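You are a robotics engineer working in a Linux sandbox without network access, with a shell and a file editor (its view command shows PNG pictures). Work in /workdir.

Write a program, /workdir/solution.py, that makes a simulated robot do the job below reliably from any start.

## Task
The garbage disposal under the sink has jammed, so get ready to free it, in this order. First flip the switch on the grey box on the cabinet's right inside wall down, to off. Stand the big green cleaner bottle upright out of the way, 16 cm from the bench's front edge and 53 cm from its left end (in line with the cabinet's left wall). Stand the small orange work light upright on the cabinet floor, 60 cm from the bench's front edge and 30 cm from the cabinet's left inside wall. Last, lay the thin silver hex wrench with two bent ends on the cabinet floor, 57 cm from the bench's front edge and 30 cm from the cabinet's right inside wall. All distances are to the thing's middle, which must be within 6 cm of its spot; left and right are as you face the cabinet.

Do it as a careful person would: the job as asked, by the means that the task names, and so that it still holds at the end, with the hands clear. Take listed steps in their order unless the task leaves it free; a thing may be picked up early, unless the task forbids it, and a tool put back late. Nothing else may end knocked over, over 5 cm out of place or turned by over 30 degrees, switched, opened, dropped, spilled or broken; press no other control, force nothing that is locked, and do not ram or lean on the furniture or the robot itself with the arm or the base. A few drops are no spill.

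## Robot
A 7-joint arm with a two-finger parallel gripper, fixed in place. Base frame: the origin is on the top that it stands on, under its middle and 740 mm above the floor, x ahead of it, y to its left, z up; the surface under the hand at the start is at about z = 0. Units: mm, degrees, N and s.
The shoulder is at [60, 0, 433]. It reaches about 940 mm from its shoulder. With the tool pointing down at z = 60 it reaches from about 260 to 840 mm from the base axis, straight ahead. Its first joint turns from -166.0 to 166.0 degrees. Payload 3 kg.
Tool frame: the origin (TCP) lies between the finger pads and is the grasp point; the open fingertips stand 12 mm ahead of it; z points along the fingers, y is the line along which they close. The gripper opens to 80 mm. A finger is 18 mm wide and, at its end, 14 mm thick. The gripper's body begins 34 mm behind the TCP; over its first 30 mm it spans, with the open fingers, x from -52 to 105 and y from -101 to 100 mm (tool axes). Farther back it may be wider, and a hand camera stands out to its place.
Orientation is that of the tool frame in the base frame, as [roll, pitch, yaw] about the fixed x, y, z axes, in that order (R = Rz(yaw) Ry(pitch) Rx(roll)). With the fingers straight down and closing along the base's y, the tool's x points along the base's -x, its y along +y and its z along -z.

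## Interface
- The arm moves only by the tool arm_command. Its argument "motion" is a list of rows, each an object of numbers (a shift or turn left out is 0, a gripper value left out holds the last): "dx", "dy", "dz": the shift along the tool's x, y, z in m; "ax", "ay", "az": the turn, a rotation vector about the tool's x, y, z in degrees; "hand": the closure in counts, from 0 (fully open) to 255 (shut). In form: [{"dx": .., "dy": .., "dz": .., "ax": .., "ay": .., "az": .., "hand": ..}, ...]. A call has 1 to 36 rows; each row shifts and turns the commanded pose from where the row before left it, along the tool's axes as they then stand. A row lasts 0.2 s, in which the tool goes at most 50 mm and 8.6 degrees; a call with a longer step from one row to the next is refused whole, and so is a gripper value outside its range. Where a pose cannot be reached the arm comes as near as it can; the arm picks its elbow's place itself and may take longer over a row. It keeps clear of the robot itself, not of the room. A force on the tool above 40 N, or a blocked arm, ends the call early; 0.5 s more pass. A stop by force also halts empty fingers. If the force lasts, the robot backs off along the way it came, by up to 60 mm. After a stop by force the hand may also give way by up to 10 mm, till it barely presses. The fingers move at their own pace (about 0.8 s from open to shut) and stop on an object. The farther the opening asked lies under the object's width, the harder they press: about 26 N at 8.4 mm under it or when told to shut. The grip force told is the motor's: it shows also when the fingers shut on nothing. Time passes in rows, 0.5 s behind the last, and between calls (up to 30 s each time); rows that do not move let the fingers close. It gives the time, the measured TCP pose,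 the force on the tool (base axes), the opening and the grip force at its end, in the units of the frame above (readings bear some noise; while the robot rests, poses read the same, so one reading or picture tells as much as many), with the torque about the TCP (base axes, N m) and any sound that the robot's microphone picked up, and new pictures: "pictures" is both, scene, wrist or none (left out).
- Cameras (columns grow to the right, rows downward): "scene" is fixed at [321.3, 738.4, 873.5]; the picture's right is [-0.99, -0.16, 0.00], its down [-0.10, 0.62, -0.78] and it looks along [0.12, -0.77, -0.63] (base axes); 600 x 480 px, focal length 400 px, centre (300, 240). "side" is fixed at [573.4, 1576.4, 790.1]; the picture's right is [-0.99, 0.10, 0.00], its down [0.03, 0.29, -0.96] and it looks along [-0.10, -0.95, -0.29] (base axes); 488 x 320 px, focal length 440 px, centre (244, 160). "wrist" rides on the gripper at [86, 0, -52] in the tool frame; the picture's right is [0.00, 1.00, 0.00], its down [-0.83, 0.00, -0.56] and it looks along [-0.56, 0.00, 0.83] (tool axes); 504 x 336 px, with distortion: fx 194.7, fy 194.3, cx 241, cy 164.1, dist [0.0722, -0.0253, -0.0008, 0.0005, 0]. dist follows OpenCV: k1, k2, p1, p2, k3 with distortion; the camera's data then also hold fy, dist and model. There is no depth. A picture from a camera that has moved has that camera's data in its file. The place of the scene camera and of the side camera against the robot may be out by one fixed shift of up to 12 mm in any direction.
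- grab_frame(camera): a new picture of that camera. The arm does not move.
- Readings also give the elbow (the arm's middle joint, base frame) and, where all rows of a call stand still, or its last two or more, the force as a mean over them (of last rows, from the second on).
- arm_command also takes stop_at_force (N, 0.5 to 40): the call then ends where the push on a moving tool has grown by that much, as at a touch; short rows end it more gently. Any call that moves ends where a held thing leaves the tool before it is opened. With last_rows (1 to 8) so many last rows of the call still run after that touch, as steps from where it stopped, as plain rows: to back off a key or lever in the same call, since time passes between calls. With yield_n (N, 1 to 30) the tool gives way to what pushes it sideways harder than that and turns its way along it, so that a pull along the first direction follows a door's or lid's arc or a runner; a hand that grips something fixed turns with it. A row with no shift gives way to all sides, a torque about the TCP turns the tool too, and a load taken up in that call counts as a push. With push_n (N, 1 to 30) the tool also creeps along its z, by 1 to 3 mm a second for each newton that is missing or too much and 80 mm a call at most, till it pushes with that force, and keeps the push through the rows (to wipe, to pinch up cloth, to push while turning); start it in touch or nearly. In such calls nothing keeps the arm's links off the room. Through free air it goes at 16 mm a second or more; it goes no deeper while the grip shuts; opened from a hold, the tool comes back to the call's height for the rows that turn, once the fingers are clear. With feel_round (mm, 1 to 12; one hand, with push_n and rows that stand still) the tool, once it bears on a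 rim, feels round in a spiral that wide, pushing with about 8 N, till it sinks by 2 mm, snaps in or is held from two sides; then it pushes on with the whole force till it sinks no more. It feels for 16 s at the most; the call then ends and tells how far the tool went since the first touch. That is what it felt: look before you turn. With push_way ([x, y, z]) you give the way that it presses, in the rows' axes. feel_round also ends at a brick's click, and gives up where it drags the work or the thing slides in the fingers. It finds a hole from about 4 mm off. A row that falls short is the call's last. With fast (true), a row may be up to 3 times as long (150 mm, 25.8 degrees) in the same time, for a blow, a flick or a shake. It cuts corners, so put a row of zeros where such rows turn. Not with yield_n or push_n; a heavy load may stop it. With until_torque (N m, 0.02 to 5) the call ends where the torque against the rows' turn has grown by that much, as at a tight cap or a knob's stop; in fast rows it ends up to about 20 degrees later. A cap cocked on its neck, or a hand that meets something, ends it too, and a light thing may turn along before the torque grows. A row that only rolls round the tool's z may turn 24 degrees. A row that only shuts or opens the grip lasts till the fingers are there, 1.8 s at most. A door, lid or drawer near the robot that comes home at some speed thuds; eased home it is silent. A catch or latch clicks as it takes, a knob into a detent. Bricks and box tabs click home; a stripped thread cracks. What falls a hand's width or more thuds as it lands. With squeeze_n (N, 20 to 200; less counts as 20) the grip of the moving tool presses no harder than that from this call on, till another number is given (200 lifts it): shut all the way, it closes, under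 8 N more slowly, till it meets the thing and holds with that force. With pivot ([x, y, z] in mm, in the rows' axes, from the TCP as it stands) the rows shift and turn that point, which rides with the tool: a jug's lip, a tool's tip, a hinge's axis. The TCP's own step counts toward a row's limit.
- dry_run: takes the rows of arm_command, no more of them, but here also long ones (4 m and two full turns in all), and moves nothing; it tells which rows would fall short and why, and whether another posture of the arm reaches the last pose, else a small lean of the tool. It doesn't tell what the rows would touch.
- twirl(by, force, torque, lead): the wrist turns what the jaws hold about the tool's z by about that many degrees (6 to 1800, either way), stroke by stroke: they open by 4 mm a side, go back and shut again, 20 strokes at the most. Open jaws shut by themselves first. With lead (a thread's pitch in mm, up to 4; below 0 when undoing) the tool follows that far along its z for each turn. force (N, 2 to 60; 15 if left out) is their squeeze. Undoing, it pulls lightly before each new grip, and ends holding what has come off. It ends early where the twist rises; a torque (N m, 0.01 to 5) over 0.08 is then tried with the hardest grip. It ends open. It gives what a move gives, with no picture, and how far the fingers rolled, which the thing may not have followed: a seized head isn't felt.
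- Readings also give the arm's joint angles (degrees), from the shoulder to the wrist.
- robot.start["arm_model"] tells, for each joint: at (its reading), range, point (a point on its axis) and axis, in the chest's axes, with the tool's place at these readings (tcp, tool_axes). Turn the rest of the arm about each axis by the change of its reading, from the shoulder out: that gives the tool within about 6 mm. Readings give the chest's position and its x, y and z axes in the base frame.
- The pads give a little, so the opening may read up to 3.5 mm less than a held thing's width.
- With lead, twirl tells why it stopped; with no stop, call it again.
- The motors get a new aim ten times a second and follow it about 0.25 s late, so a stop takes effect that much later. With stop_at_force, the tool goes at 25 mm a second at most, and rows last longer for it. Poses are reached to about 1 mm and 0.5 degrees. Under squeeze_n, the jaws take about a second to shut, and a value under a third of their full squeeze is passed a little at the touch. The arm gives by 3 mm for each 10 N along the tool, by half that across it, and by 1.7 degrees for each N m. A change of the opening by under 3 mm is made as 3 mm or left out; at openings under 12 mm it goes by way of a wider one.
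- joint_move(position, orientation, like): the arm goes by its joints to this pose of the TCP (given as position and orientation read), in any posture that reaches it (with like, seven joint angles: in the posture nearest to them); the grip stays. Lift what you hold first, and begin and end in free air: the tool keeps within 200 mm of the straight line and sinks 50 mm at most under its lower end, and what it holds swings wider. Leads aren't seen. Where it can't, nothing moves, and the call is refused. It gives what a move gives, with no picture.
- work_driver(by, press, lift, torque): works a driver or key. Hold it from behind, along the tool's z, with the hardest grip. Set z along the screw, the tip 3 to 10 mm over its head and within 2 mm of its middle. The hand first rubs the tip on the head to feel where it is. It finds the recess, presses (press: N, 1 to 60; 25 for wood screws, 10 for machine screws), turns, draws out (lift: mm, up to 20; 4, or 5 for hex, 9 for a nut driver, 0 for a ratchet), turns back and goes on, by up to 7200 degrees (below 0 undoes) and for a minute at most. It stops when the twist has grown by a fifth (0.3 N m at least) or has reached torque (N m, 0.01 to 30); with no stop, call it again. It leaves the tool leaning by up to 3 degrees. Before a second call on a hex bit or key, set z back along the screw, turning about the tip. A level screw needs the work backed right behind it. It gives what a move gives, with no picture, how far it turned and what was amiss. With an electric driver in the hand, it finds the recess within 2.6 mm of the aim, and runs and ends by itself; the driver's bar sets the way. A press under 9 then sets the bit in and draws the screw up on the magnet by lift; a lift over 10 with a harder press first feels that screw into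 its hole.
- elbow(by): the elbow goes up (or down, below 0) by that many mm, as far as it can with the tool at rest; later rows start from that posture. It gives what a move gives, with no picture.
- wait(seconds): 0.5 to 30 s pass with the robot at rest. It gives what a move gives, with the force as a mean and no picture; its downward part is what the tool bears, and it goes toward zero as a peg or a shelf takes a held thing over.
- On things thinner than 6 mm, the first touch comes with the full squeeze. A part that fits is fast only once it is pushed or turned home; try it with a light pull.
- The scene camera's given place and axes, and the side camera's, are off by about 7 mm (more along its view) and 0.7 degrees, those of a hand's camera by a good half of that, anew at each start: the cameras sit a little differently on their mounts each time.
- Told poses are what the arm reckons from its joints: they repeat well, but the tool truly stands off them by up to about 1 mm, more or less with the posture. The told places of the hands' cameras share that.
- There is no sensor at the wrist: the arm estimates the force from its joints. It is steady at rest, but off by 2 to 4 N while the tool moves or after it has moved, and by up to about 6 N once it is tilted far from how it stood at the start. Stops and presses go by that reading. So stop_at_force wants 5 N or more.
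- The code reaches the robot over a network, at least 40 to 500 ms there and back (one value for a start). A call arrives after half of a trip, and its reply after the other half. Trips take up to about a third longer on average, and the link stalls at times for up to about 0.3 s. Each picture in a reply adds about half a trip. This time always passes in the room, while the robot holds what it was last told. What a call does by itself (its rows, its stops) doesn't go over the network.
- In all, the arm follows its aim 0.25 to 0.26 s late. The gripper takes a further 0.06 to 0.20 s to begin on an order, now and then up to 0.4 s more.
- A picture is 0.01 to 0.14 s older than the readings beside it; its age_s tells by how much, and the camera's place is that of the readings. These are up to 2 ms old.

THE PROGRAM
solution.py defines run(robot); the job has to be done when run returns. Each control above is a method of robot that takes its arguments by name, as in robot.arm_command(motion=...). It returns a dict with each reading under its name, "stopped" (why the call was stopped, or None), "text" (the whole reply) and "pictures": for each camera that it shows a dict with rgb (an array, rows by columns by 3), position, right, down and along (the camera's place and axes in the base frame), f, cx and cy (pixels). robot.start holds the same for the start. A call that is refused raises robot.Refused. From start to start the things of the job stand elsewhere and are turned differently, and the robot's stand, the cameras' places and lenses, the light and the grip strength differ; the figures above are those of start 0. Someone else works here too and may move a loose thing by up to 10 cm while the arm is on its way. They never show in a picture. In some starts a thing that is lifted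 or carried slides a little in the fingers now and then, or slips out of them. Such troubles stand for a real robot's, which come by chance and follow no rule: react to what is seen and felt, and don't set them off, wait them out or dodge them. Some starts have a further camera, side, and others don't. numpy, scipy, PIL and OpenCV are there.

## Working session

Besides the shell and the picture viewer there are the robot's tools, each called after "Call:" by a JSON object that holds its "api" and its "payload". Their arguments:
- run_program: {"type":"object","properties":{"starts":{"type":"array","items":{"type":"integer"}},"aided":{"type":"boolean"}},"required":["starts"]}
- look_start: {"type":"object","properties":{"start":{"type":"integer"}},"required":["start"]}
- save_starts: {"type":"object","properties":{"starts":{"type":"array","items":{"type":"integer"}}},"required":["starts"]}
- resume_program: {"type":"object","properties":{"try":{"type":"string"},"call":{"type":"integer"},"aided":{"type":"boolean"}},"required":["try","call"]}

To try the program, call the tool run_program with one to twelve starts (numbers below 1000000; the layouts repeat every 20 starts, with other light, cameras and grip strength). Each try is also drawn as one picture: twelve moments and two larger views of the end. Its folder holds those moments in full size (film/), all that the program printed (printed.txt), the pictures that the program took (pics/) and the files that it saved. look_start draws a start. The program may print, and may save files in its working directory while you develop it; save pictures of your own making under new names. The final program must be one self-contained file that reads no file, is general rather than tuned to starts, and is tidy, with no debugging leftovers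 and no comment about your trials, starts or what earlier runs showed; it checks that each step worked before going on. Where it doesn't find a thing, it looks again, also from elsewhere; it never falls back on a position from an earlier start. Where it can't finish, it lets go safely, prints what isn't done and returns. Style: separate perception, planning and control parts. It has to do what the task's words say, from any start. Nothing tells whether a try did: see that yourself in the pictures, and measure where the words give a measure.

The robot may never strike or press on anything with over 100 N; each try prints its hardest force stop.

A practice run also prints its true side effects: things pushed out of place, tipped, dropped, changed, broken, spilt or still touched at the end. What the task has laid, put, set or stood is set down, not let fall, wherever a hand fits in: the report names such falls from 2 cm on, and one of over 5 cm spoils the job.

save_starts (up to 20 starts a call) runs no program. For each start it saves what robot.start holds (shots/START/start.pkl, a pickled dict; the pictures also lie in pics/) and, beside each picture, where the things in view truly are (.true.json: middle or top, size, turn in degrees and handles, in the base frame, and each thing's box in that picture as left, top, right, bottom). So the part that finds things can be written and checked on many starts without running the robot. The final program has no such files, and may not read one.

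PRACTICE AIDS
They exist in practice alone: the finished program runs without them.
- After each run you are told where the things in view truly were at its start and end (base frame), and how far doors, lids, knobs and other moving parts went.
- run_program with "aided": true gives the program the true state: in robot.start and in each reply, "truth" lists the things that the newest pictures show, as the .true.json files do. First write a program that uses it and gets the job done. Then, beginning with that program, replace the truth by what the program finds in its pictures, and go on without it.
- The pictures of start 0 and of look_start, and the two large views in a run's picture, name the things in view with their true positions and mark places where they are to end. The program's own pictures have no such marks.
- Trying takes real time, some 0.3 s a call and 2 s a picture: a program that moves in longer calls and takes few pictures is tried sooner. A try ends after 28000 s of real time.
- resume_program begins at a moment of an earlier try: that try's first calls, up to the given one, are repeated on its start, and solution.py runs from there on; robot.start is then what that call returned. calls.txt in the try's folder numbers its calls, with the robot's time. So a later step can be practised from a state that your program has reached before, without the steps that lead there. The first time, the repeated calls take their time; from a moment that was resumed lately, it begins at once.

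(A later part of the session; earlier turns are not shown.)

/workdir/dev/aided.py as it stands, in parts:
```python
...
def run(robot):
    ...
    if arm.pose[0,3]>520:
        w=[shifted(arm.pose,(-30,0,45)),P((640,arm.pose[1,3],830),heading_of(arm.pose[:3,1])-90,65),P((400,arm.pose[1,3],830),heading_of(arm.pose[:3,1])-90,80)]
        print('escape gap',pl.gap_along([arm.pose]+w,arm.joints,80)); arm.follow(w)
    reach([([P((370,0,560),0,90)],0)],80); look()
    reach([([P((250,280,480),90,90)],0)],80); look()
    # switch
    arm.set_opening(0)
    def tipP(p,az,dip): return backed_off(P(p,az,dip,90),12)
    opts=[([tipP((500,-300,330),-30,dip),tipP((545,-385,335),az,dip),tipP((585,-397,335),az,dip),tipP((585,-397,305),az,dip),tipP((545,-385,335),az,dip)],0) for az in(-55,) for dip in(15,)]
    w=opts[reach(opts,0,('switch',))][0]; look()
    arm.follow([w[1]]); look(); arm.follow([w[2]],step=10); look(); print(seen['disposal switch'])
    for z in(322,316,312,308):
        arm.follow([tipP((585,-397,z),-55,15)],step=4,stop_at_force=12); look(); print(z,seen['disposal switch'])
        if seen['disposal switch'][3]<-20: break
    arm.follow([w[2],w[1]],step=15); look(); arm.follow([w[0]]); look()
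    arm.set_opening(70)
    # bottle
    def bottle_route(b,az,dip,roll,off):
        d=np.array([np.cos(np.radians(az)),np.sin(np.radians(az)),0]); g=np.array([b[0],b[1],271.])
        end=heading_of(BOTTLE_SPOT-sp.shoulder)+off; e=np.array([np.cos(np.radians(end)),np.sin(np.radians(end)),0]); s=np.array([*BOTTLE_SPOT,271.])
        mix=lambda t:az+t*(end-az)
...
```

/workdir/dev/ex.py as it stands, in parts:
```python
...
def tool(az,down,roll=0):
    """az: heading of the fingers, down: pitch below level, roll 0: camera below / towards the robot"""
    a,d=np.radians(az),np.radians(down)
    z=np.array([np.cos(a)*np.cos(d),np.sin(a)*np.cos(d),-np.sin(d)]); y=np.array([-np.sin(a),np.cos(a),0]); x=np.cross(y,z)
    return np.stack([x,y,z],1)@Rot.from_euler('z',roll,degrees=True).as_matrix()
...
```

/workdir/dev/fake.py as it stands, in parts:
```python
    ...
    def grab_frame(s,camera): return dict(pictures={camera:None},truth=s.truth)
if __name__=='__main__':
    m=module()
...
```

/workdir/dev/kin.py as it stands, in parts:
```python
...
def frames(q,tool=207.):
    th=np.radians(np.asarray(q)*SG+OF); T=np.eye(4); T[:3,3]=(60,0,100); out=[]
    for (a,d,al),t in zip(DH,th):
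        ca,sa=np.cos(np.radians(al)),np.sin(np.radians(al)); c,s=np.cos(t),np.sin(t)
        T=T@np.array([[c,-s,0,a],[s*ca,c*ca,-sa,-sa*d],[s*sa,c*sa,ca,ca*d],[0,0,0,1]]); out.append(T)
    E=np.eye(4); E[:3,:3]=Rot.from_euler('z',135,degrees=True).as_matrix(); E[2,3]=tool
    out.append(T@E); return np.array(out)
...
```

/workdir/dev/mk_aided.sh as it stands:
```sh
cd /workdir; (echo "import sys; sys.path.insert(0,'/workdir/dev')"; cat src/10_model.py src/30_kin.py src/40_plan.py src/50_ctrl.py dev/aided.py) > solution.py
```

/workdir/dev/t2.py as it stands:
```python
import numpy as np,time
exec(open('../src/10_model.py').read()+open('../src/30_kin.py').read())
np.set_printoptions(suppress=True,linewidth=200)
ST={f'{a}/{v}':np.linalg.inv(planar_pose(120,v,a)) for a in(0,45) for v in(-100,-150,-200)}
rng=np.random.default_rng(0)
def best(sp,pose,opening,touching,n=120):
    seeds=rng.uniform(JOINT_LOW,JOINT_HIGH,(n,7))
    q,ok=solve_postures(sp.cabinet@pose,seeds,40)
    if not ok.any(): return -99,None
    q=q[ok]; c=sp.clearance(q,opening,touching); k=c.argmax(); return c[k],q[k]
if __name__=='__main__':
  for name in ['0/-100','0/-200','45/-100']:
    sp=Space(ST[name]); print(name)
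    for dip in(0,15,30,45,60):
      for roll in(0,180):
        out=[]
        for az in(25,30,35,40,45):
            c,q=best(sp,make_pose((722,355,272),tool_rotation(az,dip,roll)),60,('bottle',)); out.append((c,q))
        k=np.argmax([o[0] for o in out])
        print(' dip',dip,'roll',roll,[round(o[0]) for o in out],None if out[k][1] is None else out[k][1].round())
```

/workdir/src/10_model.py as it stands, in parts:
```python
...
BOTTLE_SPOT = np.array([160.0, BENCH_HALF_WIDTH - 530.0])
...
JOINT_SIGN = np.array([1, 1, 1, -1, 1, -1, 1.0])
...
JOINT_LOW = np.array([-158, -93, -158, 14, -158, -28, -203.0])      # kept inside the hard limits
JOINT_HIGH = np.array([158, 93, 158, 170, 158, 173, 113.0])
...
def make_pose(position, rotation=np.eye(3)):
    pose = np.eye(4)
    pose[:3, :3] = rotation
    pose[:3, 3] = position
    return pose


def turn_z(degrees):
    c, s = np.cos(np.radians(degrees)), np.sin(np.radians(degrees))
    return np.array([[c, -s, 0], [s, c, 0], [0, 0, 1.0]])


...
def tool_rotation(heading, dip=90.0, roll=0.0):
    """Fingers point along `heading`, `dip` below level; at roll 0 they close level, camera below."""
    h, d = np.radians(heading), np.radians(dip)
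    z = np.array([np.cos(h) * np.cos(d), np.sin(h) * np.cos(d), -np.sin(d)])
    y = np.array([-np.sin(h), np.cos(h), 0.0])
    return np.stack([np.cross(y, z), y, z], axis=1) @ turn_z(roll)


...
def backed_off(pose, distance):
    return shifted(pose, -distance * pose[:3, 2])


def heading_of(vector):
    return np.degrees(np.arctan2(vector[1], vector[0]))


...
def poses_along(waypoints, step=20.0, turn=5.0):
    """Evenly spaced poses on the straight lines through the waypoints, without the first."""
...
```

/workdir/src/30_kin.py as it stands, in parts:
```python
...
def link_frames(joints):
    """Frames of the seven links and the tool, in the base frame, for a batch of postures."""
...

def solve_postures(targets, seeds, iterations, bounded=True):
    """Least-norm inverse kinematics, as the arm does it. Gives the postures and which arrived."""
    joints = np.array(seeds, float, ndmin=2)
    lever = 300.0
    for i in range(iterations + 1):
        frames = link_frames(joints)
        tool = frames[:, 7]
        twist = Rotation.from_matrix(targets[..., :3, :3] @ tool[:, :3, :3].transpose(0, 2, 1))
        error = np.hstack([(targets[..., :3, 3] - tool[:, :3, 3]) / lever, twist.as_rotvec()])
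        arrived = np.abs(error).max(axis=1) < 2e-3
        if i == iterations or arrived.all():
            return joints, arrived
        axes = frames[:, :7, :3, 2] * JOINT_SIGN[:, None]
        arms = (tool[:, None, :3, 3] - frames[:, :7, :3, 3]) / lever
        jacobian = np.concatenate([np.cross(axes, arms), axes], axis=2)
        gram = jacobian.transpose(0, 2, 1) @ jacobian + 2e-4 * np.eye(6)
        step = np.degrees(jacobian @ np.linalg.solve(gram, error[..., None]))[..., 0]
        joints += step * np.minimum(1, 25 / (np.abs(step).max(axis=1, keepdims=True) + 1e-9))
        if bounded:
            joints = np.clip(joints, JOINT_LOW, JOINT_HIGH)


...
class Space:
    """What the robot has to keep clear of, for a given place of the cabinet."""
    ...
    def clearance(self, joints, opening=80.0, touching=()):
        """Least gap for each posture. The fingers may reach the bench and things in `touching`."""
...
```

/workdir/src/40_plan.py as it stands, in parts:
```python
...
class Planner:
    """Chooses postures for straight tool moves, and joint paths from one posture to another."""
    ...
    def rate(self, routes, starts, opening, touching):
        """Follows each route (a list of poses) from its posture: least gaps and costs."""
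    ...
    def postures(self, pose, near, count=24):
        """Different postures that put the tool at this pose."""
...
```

```bash
cd /workdir/dev; cat > t4.py <<'E'
from t2 import *
exec(open('../src/40_plan.py').read())
P=lambda p,*a: make_pose(p,tool_rotation(*a))
def tipP(p,az,dip,roll=90): return backed_off(P(p,az,dip,roll),12)
for name in ST:
    sp=Space(ST[name]); pl=Planner(sp); print(name)
    for dip in(0,8,15,22,30):
        out=[]
        for az in(-45,-55,-65,-75):
            w=[tipP((545,-350,335),az,dip),tipP((585,-397,335),az,dip),tipP((585,-397,305),az,dip)]
            qs=pl.postures(w[0],np.zeros(7),60)
            if not qs: out.append((-99,99,None)); continue
            g,c=pl.rate([[w[0]]+poses_along(w)]*len(qs),qs,0,('switch',)); c[~np.isfinite(c)]=999; k=c.argmin(); out.append((max(g[k],-99),c[k],qs[k].round()))
        k=np.argmin([o[1] for o in out]); print(' ',dip,[(round(o[0]),round(o[1])) for o in out],out[k][2])
E
python3 t4.py
```

```text
0/-100
  0 [(36, 7), (41, 0), (41, 0), (33, 5)] [  85.   83.  -80.  157. -144.   20.  -31.]
  8 [(-99, 999), (39, 2), (37, 1), (33, 3)] [ 117.   15. -132.  164. -124.   57. -105.]
  15 [(-99, 99), (32, 4), (39, 0), (40, 0)] [ 76.  76. -70. 146. 133.  -9.  58.]
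  22 [(14, 49), (24, 9), (34, 3), (38, 1)] [-104.  -66.  109.  152.  108.   -8.   78.]
  30 [(5, 60), (14, 36), (23, 13), (31, 5)] [-96. -81. 102. 158.  93.  17.  96.]
0/-150
  0 [(27, 6), (41, 1), (41, 17), (42, 9)] [  95.   87.  -82.  158. -137.   10.  -37.]
  8 [(16, 39), (35, 1), (36, 1), (39, 1)] [-99. -77. 114. 143. 140. -20.  56.]
  15 [(21, 28), (32, 5), (39, 2), (39, 0)] [ 80.  67. -67. 146. 133. -20.  57.]
  22 [(14, 42), (24, 10), (34, 3), (32, 2)] [  11.  -17.  -20.  163.  -99.   64. -127.]
  30 [(5, 60), (14, 36), (23, 13), (31, 19)] [ 94.  72. -78. 161. 104.   9.  81.]
0/-200
  0 [(27, 15), (-15, 88), (41, 12), (31, 6)] [ 108.   78.  -82.  167.  -34.   21. -139.]
  8 [(7, 55), (39, 0), (40, 4), (38, 7)] [ 103.   80.  -90.  159. -134.    2.  -51.]
  15 [(9, 57), (32, 12), (39, 0), (27, 2)] [ 94.  71. -68. 152. 134. -15.  60.]
  22 [(14, 42), (24, 10), (34, 3), (33, 2)] [  14.  -17.  -13.  163.  -90.   68. -126.]
  30 [(5, 62), (14, 36), (23, 16), (18, 25)] [ -28.  -25.   20.  167.  -93.   39. -133.]
45/-100
  0 [(32, 15), (41, 5), (41, 0), (42, 0)] [  68.    1. -134.  160. -134.   75. -104.]
  8 [(-99, 99), (39, 4), (40, 0), (41, 0)] [ -95.   -6.   27.  159. -132.   61. -107.]
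  15 [(-99, 99), (32, 5), (39, 0), (40, 0)] [  43.   16. -110.  154. -112.   46. -113.]
  22 [(-99, 999), (24, 9), (34, 3), (38, 1)] [  13.  -69.  -84.  161. -139.  103. -154.]
  30 [(5, 59), (14, 36), (23, 14), (31, 5)] [   4.  -41.  -74.  156. -117.   75. -145.]
45/-150
  0 [(36, 4), (41, 2), (36, 1), (42, 1)] [-147.   53.   85.  164. -144.  123. -135.]
  8 [(-99, 999), (39, 1), (40, 0), (33, 2)] [-112.  -13.   54.  162. -121.   58. -106.]
  15 [(-99, 999), (32, 3), (39, 0), (40, 0)] [ 29.  72. -67. 146. 119. -13.  71.]
  22 [(14, 44), (24, 9), (34, 3), (32, 2)] [ -34.  -13.  -27.  158. -106.   60. -126.]
  30 [(5, 59), (14, 36), (23, 13), (31, 5)] [ 37.  71. -78. 157.  81.   8. 103.]
45/-200
  0 [(36, 2), (39, 0), (27, 4), (27, 2)] [  49.   80.  -85.  158. -127.   14.  -53.]
  8 [(28, 12), (32, 1), (39, 1), (36, 2)] [ -72.  -10.   22.  164. -113.   67. -112.]
  15 [(21, 22), (32, 3), (39, 1), (31, 1)] [ -82.  -16.   29.  164. -110.   55. -116.]
  22 [(14, 37), (24, 10), (34, 3), (33, 2)] [ -12.  -17.  -40.  160. -100.   70. -127.]
  30 [(5, 59), (14, 36), (23, 13), (29, 8)] [-130.  -56.   79.  167.  -21.    5. -175.]
```

```bash
cd /workdir/dev; python3 - <<'E'
s=open('aided.py').read()
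s=s.replace("opts=[([tipP((500,-300,330),-30,dip),tipP((545,-385,335),az,dip),tipP((585,-397,335),az,dip),tipP((585,-397,305),az,dip),tipP((545,-385,335),az,dip)],0) for az in(-55,) for dip in(15,)]",
"opts=[([tipP((545,-330,335),az,dip),tipP((565,-365,335),az,dip),tipP((584,-400,335),az,dip),tipP((584,-400,305),az,dip)],0) for az in(-65,) for dip in(15,)]")
s=s.replace("tipP((585,-397,z),-55,15)","tipP((584,-400,z),-65,15)")
open('aided.py','w').write(s)
E
bash mk_aided.sh; time python3 fake.py 3 0 1 7 | grep -v '^[0-9]* arm_c' | grep -v '^3[0-9][0-9] \|^(arr'
```

```text
===== 3
escape gap 0.5671195983886719
plan 9 0 [ 15. -64.   7. 148.   6.  96.  19.] t 0.0 0.1 4 gap 
plan 9 0 [ 47. -35.  28. 141.  16.  71. -25.] t 0.0 0.0 2 gap 
plan 7 0 [  -6.  -16.  -11.  166. -121.   59. -118.] t 0.0 0.1 3 gap 36.362274169921875Traceback (most recent call last):
  File "/workdir/dev/fake.py", line 25, in <module>
    for i in sys.argv[1:]: print('=====',i); m.run(Fake(m,int(i)))
                                             ~~~~~^^^^^^^^^^^^^^^^
  File "/workdir/solution.py", line 564, in run
    k=keys[reach([(bottle_route(seen['green cleaner bottle'][0],*k),0) for k in keys],70,('bottle',))]; print(k); look()
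           ~~~~~^^^^^^^^^^^^^^^^^^^^^^^^^^^^^^^^^^^^^^^^^^^^^^^^^^^^^^^^^^^^^^^^^^^^^^^^^^^^^^^^^^^^^
  File "/workdir/solution.py", line 539, in reach
    raise Trouble('no way')
sol.Trouble: no way

real	0m1.013s
user	0m1.135s
sys	0m0.072s
```

```bash
cd /workdir/dev; cat > diag.py <<'E'
from t2 import *
exec(open('../src/40_plan.py').read())
P=lambda p,*a: make_pose(p,tool_rotation(*a))
def trace(sp,w,qs,opening,touching):
    route=[w[0]]+poses_along(w,25,6); q=np.array(qs); res=[None]*len(q); mg=np.full(len(q),99.)
    for s,p in enumerate(route):
        m,ok=solve_postures(sp.cabinet@p,q,4,False); sparej=np.minimum(m-JOINT_LOW,JOINT_HIGH-m); j=np.abs(m-q).max(1); g=sp.clearance(m,opening,touching)
        for i in range(len(q)):
            if res[i] is None:
                why='ik' if not ok[i] else f'lim{sparej[i].argmin()+1}' if sparej[i].min()<-2 else 'jump' if j[i]>22 else 'gap' if g[i]<3 else None
                if why: res[i]=(s/len(route),why,p[:3,3].round().tolist(),m[i].round().tolist(),qs[i].round().tolist())
                mg[i]=min(mg[i],g[i])
        q=m
    return sorted([r or (1+mg[i]/1000,'ok',round(mg[i]),q[i].round().tolist(),qs[i].round().tolist()) for i,r in enumerate(res)],key=lambda r:-r[0])
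E
cat > t5.py <<'E'
from diag import *
def bottle_route(sp,b,az,dip,roll,off):
    d=np.array([np.cos(np.radians(az)),np.sin(np.radians(az)),0]); g=np.array([b[0],b[1],271.])
    end=heading_of(BOTTLE_SPOT-sp.shoulder)+off; e=np.array([np.cos(np.radians(end)),np.sin(np.radians(end)),0]); s=np.array([*BOTTLE_SPOT,271.])
    mix=lambda t:az+t*(end-az)
    return [P(g-100*d+(0,0,5),az,dip,roll),P(g,az,dip,roll),P(g+(0,0,30),az,dip,roll),P((620,340,311),mix(.05),dip,roll),P((570,335,376),mix(.15),dip,roll),P((450,340,376),mix(.4),dip,roll),P((300,400,376),mix(.75),dip,roll),P(s+(0,0,60),end,dip,roll),P(s+(0,0,20),end,dip,roll),P(s-(0,0,3),end,dip,roll),P(s-80*e+(0,0,20),end,dip,roll)]
for name in ['0/-100','45/-100','0/-200']:
    sp=Space(ST[name]); pl=Planner(sp); print(name)
    for dip,roll in((30,0),(45,0),(55,0),(0,180),(10,180),(20,180),(30,180),(45,180)):
        R=[]
        for off in(-50,-25,0,25):
            w=bottle_route(sp,(722,355),32,dip,roll,off); qs=pl.postures(w[0],np.zeros(7),60)
            if qs: R.append((*trace(sp,w,qs,70,('bottle',))[0],off))
        print(' ',dip,roll,[round(r[0],2) for r in R],max(R,key=lambda r:r[0])[1:] if R else None)
E
python3 t5.py
```

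```text
0/-100
  30 0 [0.3, 0.3, 0.63, 0.33] ('gap', [321.0, 391.0, 376.0], [151.0, -87.0, -87.0, 154.0, -140.0, 56.0, 69.0], [137.0, -90.0, -99.0, 136.0, -156.0, 62.0, 81.0], 0)
  45 0 [0.09, 0.09, 0.35, 0.09] ('gap', [582.0, 336.0, 360.0], [-38.0, 85.0, 96.0, 136.0, -123.0, 69.0, 67.0], [-40.0, 88.0, 85.0, 133.0, -134.0, 66.0, 72.0], 0)
  55 0 [0.16, 0.16, 0.16, 0.16] ('gap', [722.0, 355.0, 301.0], [154.0, -92.0, -88.0, 109.0, -120.0, 72.0, 55.0], [142.0, -92.0, -91.0, 130.0, -123.0, 74.0, 64.0], -50)
  0 180 [0.4, 0.4, 0.33, 0.33] ('gap', [546.0, 336.0, 376.0], [-39.0, -29.0, 97.0, 143.0, -151.0, 49.0, 10.0], [-70.0, -46.0, 120.0, 135.0, -154.0, 57.0, 27.0], -50)
  10 180 [] None
  20 180 [] None
  30 180 [0.42, 0.35, 0.63, 0.09] ('gap', [321.0, 391.0, 376.0], [151.0, -87.0, -87.0, 154.0, -140.0, 56.0, -112.0], [137.0, -91.0, -99.0, 136.0, -156.0, 62.0, -100.0], 0)
  45 180 [0.09, 0.09, 0.09, 0.09] ('gap', [705.0, 344.0, 272.0], [61.0, 33.0, -22.0, 122.0, -4.0, -17.0, -161.0], [71.0, 25.0, -29.0, 138.0, 1.0, -24.0, -164.0], -50)
45/-100
  30 0 [0.6, 0.58, 0.58, 0.63] ('gap', [321.0, 391.0, 376.0], [138.0, 42.0, -113.0, 157.0, 127.0, 51.0, -114.0], [71.0, 56.0, -73.0, 130.0, 158.0, 30.0, -106.0], 25)
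  45 0 [0.16, 0.33, 0.74, np.float64(1.01)] ('ok', 7, [103.0, -86.0, -100.0, 159.0, -112.0, 39.0, 20.0], [88.0, -87.0, -95.0, 135.0, -133.0, 62.0, 68.0], 25)
  55 0 [0.16, 0.16, 0.16, 0.16] ('gap', [722.0, 355.0, 301.0], [103.0, -93.0, -87.0, 112.0, -119.0, 71.0, 52.0], [90.0, -93.0, -91.0, 132.0, -122.0, 72.0, 59.0], -50)
  0 180 [0.35, 0.33, 0.3, 0.3] ('lim5', [582.0, 336.0, 360.0], [91.0, 72.0, -82.0, 140.0, -161.0, 39.0, 59.0], [78.0, 78.0, -71.0, 135.0, -153.0, 48.0, 60.0], -50)
  10 180 [] None
  20 180 [] None
  30 180 [0.6, 0.58, 0.56, 0.63] ('gap', [321.0, 391.0, 376.0], [138.0, 42.0, -113.0, 157.0, 127.0, 51.0, 67.0], [71.0, 56.0, -73.0, 130.0, 158.0, 30.0, 75.0], 25)
  45 180 [0.49, 0.09, 0.7, 0.09] ('gap', [260.0, 411.0, 363.0], [-72.0, 86.0, 98.0, 156.0, -118.0, 62.0, -121.0], [-93.0, 89.0, 85.0, 135.0, -134.0, 63.0, -113.0], 0)
0/-200
  30 0 [0.42, 0.42, 0.44, 0.47] ('gap', [474.0, 339.0, 376.0], [139.0, 29.0, -75.0, 126.0, 144.0, 19.0, -119.0], [111.0, 59.0, -63.0, 106.0, 158.0, 11.0, -101.0], 25)
  45 0 [0.49, 0.56, np.float64(1.01), np.float64(1.01)] ('ok', 10, [96.0, 15.0, -5.0, 148.0, -3.0, -28.0, 3.0], [78.0, 33.0, -26.0, 122.0, 26.0, -15.0, 2.0], 0)
  55 0 [0.16, 0.16, 0.16, 0.16] ('gap', [722.0, 355.0, 301.0], [81.0, 46.0, -38.0, 95.0, 42.0, 17.0, -9.0], [88.0, 35.0, -36.0, 117.0, 46.0, 3.0, -14.0], -50)
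  0 180 [0.79, np.float64(1.01), 0.42, 0.37] ('ok', 7, [101.0, 18.0, 6.0, 142.0, -139.0, 76.0, -15.0], [70.0, 31.0, -18.0, 122.0, -154.0, 61.0, -4.0], -25)
  10 180 [0.7, 0.79, 0.42, 0.35] ('gap', [180.0, 434.0, 337.0], [-55.0, -17.0, 151.0, 129.0, -138.0, 46.0, -17.0], [-89.0, -36.0, 140.0, 118.0, -152.0, 41.0, 6.0], -25)
  20 180 [0.14, 0.14, 0.14, 0.14] ('gap', [722.0, 355.0, 286.0], [-103.0, -47.0, 143.0, 88.0, -155.0, 15.0, 6.0], [-91.0, -34.0, 139.0, 113.0, -154.0, 26.0, 5.0], -50)
  30 180 [0.42, 0.42, 0.44, 0.47] ('gap', [474.0, 339.0, 376.0], [139.0, 29.0, -75.0, 126.0, 144.0, 19.0, 61.0], [111.0, 59.0, -63.0, 106.0, 158.0, 11.0, 79.0], 25)
  45 180 [0.47, 0.56, np.float64(1.01), np.float64(1.01)] ('ok', 10, [93.0, 15.0, -2.0, 148.0, -1.0, -28.0, -179.0], [78.0, 33.0, -25.0, 122.0, 29.0, -15.0, -181.0], 0)
```

```bash
cd /workdir/src; python3 - <<'E'
s=open('30_kin.py').read()
s=s.replace('''def solve_postures(''','''LEVER = 300.0                   # mm of shift that weigh as much as a radian of turn


def jacobians(frames):
    """How the tool moves with each joint: one row for each joint."""
    axes = frames[:, :7, :3, 2] * JOINT_SIGN[:, None]
    arms = (frames[:, 7:, :3, 3] - frames[:, :7, :3, 3]) / LEVER
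    return np.concatenate([np.cross(axes, arms), axes], axis=2)


def swivel_directions(joints):
    """Unit joint motions that swing the elbow and leave the tool where it is."""
    return np.linalg.svd(jacobians(link_frames(joints)))[0][:, :, -1]


def solve_postures(''')
s=s.replace("    lever = 300.0\n","").replace("/ lever, twist","/ LEVER, twist")
s=s.replace('''        axes = frames[:, :7, :3, 2] * JOINT_SIGN[:, None]
        arms = (tool[:, None, :3, 3] - frames[:, :7, :3, 3]) / lever
        jacobian = np.concatenate([np.cross(axes, arms), axes], axis=2)
''','''        jacobian = jacobians(frames)
''')
open('30_kin.py','w').write(s)
E
cd ../dev; cat > t6.py <<'E'
from diag import *
import sys
def beam(sp,starts,rots,points,free,opening,touching,width=120):
    q=np.array(starts); R=np.array(rots); cost=np.zeros(len(q)); gap=np.full(len(q),99.); hist=[]
    for p,f in zip(points,free):
        moves=list(itertools.product((-5,0,5),(-6,0,6))) if f else [(0,0)]
        n=swivel_directions(q)
        par=np.tile(np.arange(len(q)),len(moves)); 
        seeds=np.concatenate([q+s*n for _,s in moves]); Rn=np.concatenate([turn_z(h)@R for h,_ in moves]); ex=np.repeat([abs(h)*0.1+abs(s)*0.3 for h,s in moves],len(q))
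        T=np.tile(np.eye(4),(len(par),1,1)); T[:,:3,:3]=Rn; T[:,:3,3]=p
        m,ok=solve_postures(sp.cabinet@T,seeds,4,False)
        spare=np.minimum(m-JOINT_LOW,JOINT_HIGH-m).min(1); jump=np.abs(m-q[par]).max(1); g=sp.clearance(m,opening,touching)
        ok&=(spare>-2)&(jump<18)&(g>2)
        c=cost[par]+ex+np.clip(35-g,0,60)**2/20+2*np.maximum(6-spare,0)+np.maximum(jump-8,0)
        idx=np.flatnonzero(ok)
        if not len(idx): return len(hist),None
        idx=idx[np.argsort(c[idx])]; _,first=np.unique(np.round(m[idx]/12),axis=0,return_index=True); idx=idx[np.sort(first)][:width]
        q,R,cost=m[idx],Rn[idx],c[idx]; hist.append((par[idx],q,g[idx],R))
    k=cost.argmin(); out=[]
    for par,qq,g,R in hist[::-1]: out.append((qq[k],g[k],heading_of(R[k][:,2]))); k=par[k]
    return cost.min(),out[::-1]
if __name__=='__main__':
  for name in ['0/-100','45/-100','0/-200']:
    sp=Space(ST[name]); pl=Planner(sp); print(name)
    for dip,roll in((30,0),(38,0),(45,0),(0,180),(30,180),(45,180)):
        az=32; d=np.array([np.cos(np.radians(az)),np.sin(np.radians(az)),0]); g=np.array([722,355,271.]); s=np.array([*BOTTLE_SPOT,271.])
        A=[p[:3,3] for p in poses_along([make_pose(x) for x in(g-90*d,g,g+(0,0,28))],25)]
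        B=[p[:3,3] for p in poses_along([make_pose(x) for x in(g+(0,0,28),(620,340,299),(570,335,376),(450,340,376),(300,420,376),s+(0,0,50))],25)]
        C=[s+(0,0,25),s]
        qs=pl.postures(P(g-90*d,az,dip,roll),np.zeros(7),60); t=time.time()
        if not qs: continue
        c,out=beam(sp,qs,[tool_rotation(az,dip,roll)]*len(qs),A+B+C,[0]*len(A)+[1]*len(B)+[0,0],60,('bottle',))
        print(' ',dip,roll,round(c),round(time.time()-t,1))
        if out: print('    gaps',[round(o[1]) for o in out],'\n    head',[round(o[2]) for o in out][::4],out[0][0].round(),out[len(out)//2][0].round(),out[-1][0].round())
E
python3 t6.py
```

```text
0/-100
  30 0 14 0.1
  38 0 3 0.0
  45 0 3 0.0
  0 180 225 1.0
    gaps [36, 26, 18, 14, 14, 14, 24, 27, 26, 17, 15, 16, 20, 27, 33, 39, 40, 39, 47, 51, 43, 72, 72, 71, 70, 69, 68, 68, 68, 68, 69, 69, 69, 69, 70, 71] 
    head [32, 32, 32, 32, 27, 27, 27, 27, 27] [ -67.  -63.  115.  127. -152.   49.   41.] [ -24.  -10.   94.  149. -124.   63.  -19.] [  60.   49.   57.  129. -117.  121.  -31.]
  30 180 5 0.0
  45 180 3 0.0
45/-100
  30 0 185 1.0
    gaps [32, 21, 15, 9, 9, 8, 20, 27, 36, 37, 39, 41, 41, 38, 29, 39, 48, 53, 58, 61, 59, 53, 47, 42, 39, 36, 34, 33, 33, 33, 34, 35, 36, 37, 44, 53] 
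    head [32, 32, 47, 52, 67, 87, 107, 127, 147] [-113.  -61.  109.  124.  156.   30.  -99.] [ -77.  -63.   77.  155.  130.   75. -103.] [ -71.  -61.   96.  142.  116.  109. -138.]
  38 0 335 0.3
    gaps [15, 13, 12, 11, 8, 6, 20, 23, 26, 28, 35, 37, 35, 32, 35, 40, 37, 42, 39, 44, 43, 39, 34, 30, 25, 34, 31, 32, 32, 34, 36, 38, 40, 24, 35, 48] 
    head [32, 32, 47, 52, 47, 62, 82, 92, 112] [ -88.   80.   80.  129. -141.   53.   78.] [ -96.   86.   97.  153. -127.   60.   63.] [ -60.   91.   76.  148. -131.   37.   37.]
  45 0 4 0.0
  0 180 335 0.6
    gaps [37, 26, 17, 13, 14, 14, 24, 27, 26, 22, 23, 16, 20, 27, 28, 38, 40, 49, 41, 30, 30, 30, 32, 32, 36, 39, 45, 45, 46, 50, 59, 62, 65, 52, 35, 34] 
    head [32, 32, 32, 32, 27, 42, 47, 57, 67] [  76.   90.  -73.  128. -154.   43.   69.] [ 114.   47.  -93.  152. -144.   39.   22.] [ 122.   30.  -58.  152. -133.   65.    9.]
  30 180 199 1.0
    gaps [32, 21, 15, 9, 8, 8, 20, 27, 35, 30, 31, 32, 29, 34, 40, 46, 53, 59, 43, 32, 32, 35, 33, 37, 34, 34, 35, 38, 42, 37, 44, 38, 33, 29, 53, 68] 
    head [32, 32, 42, 47, 52, 67, 87, 107, 112] [-113.  -62.  109.  124.  155.   30.   81.] [-65. -44.  77. 150. 138.  35.  73.] [-54. -22.  98. 151. 140.  49.  39.]
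  45 180 4 0.0
0/-200
  30 0 282 0.6
    gaps [32, 22, 15, 7, 7, 7, 18, 24, 32, 30, 31, 27, 25, 22, 17, 21, 21, 22, 27, 31, 34, 36, 36, 35, 33, 36, 38, 41, 42, 38, 34, 36, 32, 29, 28, 29] 
    head [32, 32, 42, 42, 52, 72, 92, 112, 132] [-75. -62. 120.  99. 154.   9. -97.] [ -48.  -22.  111.  124.  150.   15. -132.] [ -68.  -27.  150.  120.  107.   54. -135.]
  38 0 178 1.2
    gaps [29, 20, 15, 13, 13, 13, 20, 25, 28, 24, 28, 29, 32, 35, 28, 36, 44, 52, 59, 66, 71, 68, 59, 80, 80, 81, 83, 82, 82, 82, 70, 82, 71, 55, 61, 65] 
    head [32, 32, 37, 47, 57, 77, 87, 97, 112] [ 74.  40. -24. 117.  23. -22.   5.] [ 42.  11.  15. 140. -16. -23.   6.] [ 47.  38.  34. 127. -43. -24.  -2.]
  45 0 270 1.1
    gaps [27, 19, 14, 11, 11, 11, 14, 23, 26, 23, 25, 26, 20, 17, 19, 37, 45, 45, 48, 54, 35, 45, 56, 38, 50, 33, 45, 30, 43, 55, 39, 51, 61, 46, 44, 44] 
    head [32, 32, 37, 42, 37, 52, 67, 77, 92] [ 76.  37. -28. 117.  10. -12.  16.] [126.  17. -63. 138.   9.  -8.  14.] [101.  27. -13. 132. -15. -24.  16.]
  0 180 148 1.1
    gaps [37, 26, 18, 14, 14, 14, 24, 27, 26, 22, 23, 24, 28, 36, 44, 42, 44, 55, 72, 78, 76, 74, 72, 65, 66, 60, 53, 46, 45, 38, 36, 36, 34, 35, 35, 36] 
    head [32, 32, 32, 37, 37, 42, 57, 57, 67] [  87.   42.  -37.  114. -150.   53.    7.] [  97.   11.  -28.  136. -141.   59.  -17.] [  96.   28.    4.  129. -145.   71.  -15.]
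  30 180 301 0.6
    gaps [32, 22, 15, 9, 10, 4, 13, 24, 35, 30, 31, 28, 25, 25, 20, 18, 17, 19, 23, 36, 39, 41, 41, 40, 37, 40, 36, 39, 36, 32, 34, 36, 32, 35, 34, 34] 
    head [32, 32, 42, 42, 52, 72, 92, 107, 127] [104.  60. -59.  99. 156.   9.  80.] [133.  23. -70. 124. 149.  15.  50.] [108.  25. -24. 121. 111.  48.  44.]
  45 180 269 1.0
    gaps [27, 19, 14, 11, 11, 11, 14, 23, 26, 23, 25, 26, 20, 17, 19, 41, 45, 45, 48, 54, 36, 45, 56, 38, 50, 33, 45, 30, 43, 55, 39, 50, 61, 45, 43, 43] 
    head [32, 32, 37, 42, 37, 52, 67, 77, 92] [  75.   37.  -26.  116.   18.  -12. -171.] [ 126.   17.  -63.  138.    8.   -8. -165.] [ 101.   27.  -13.  132.  -15.  -24. -164.]
```

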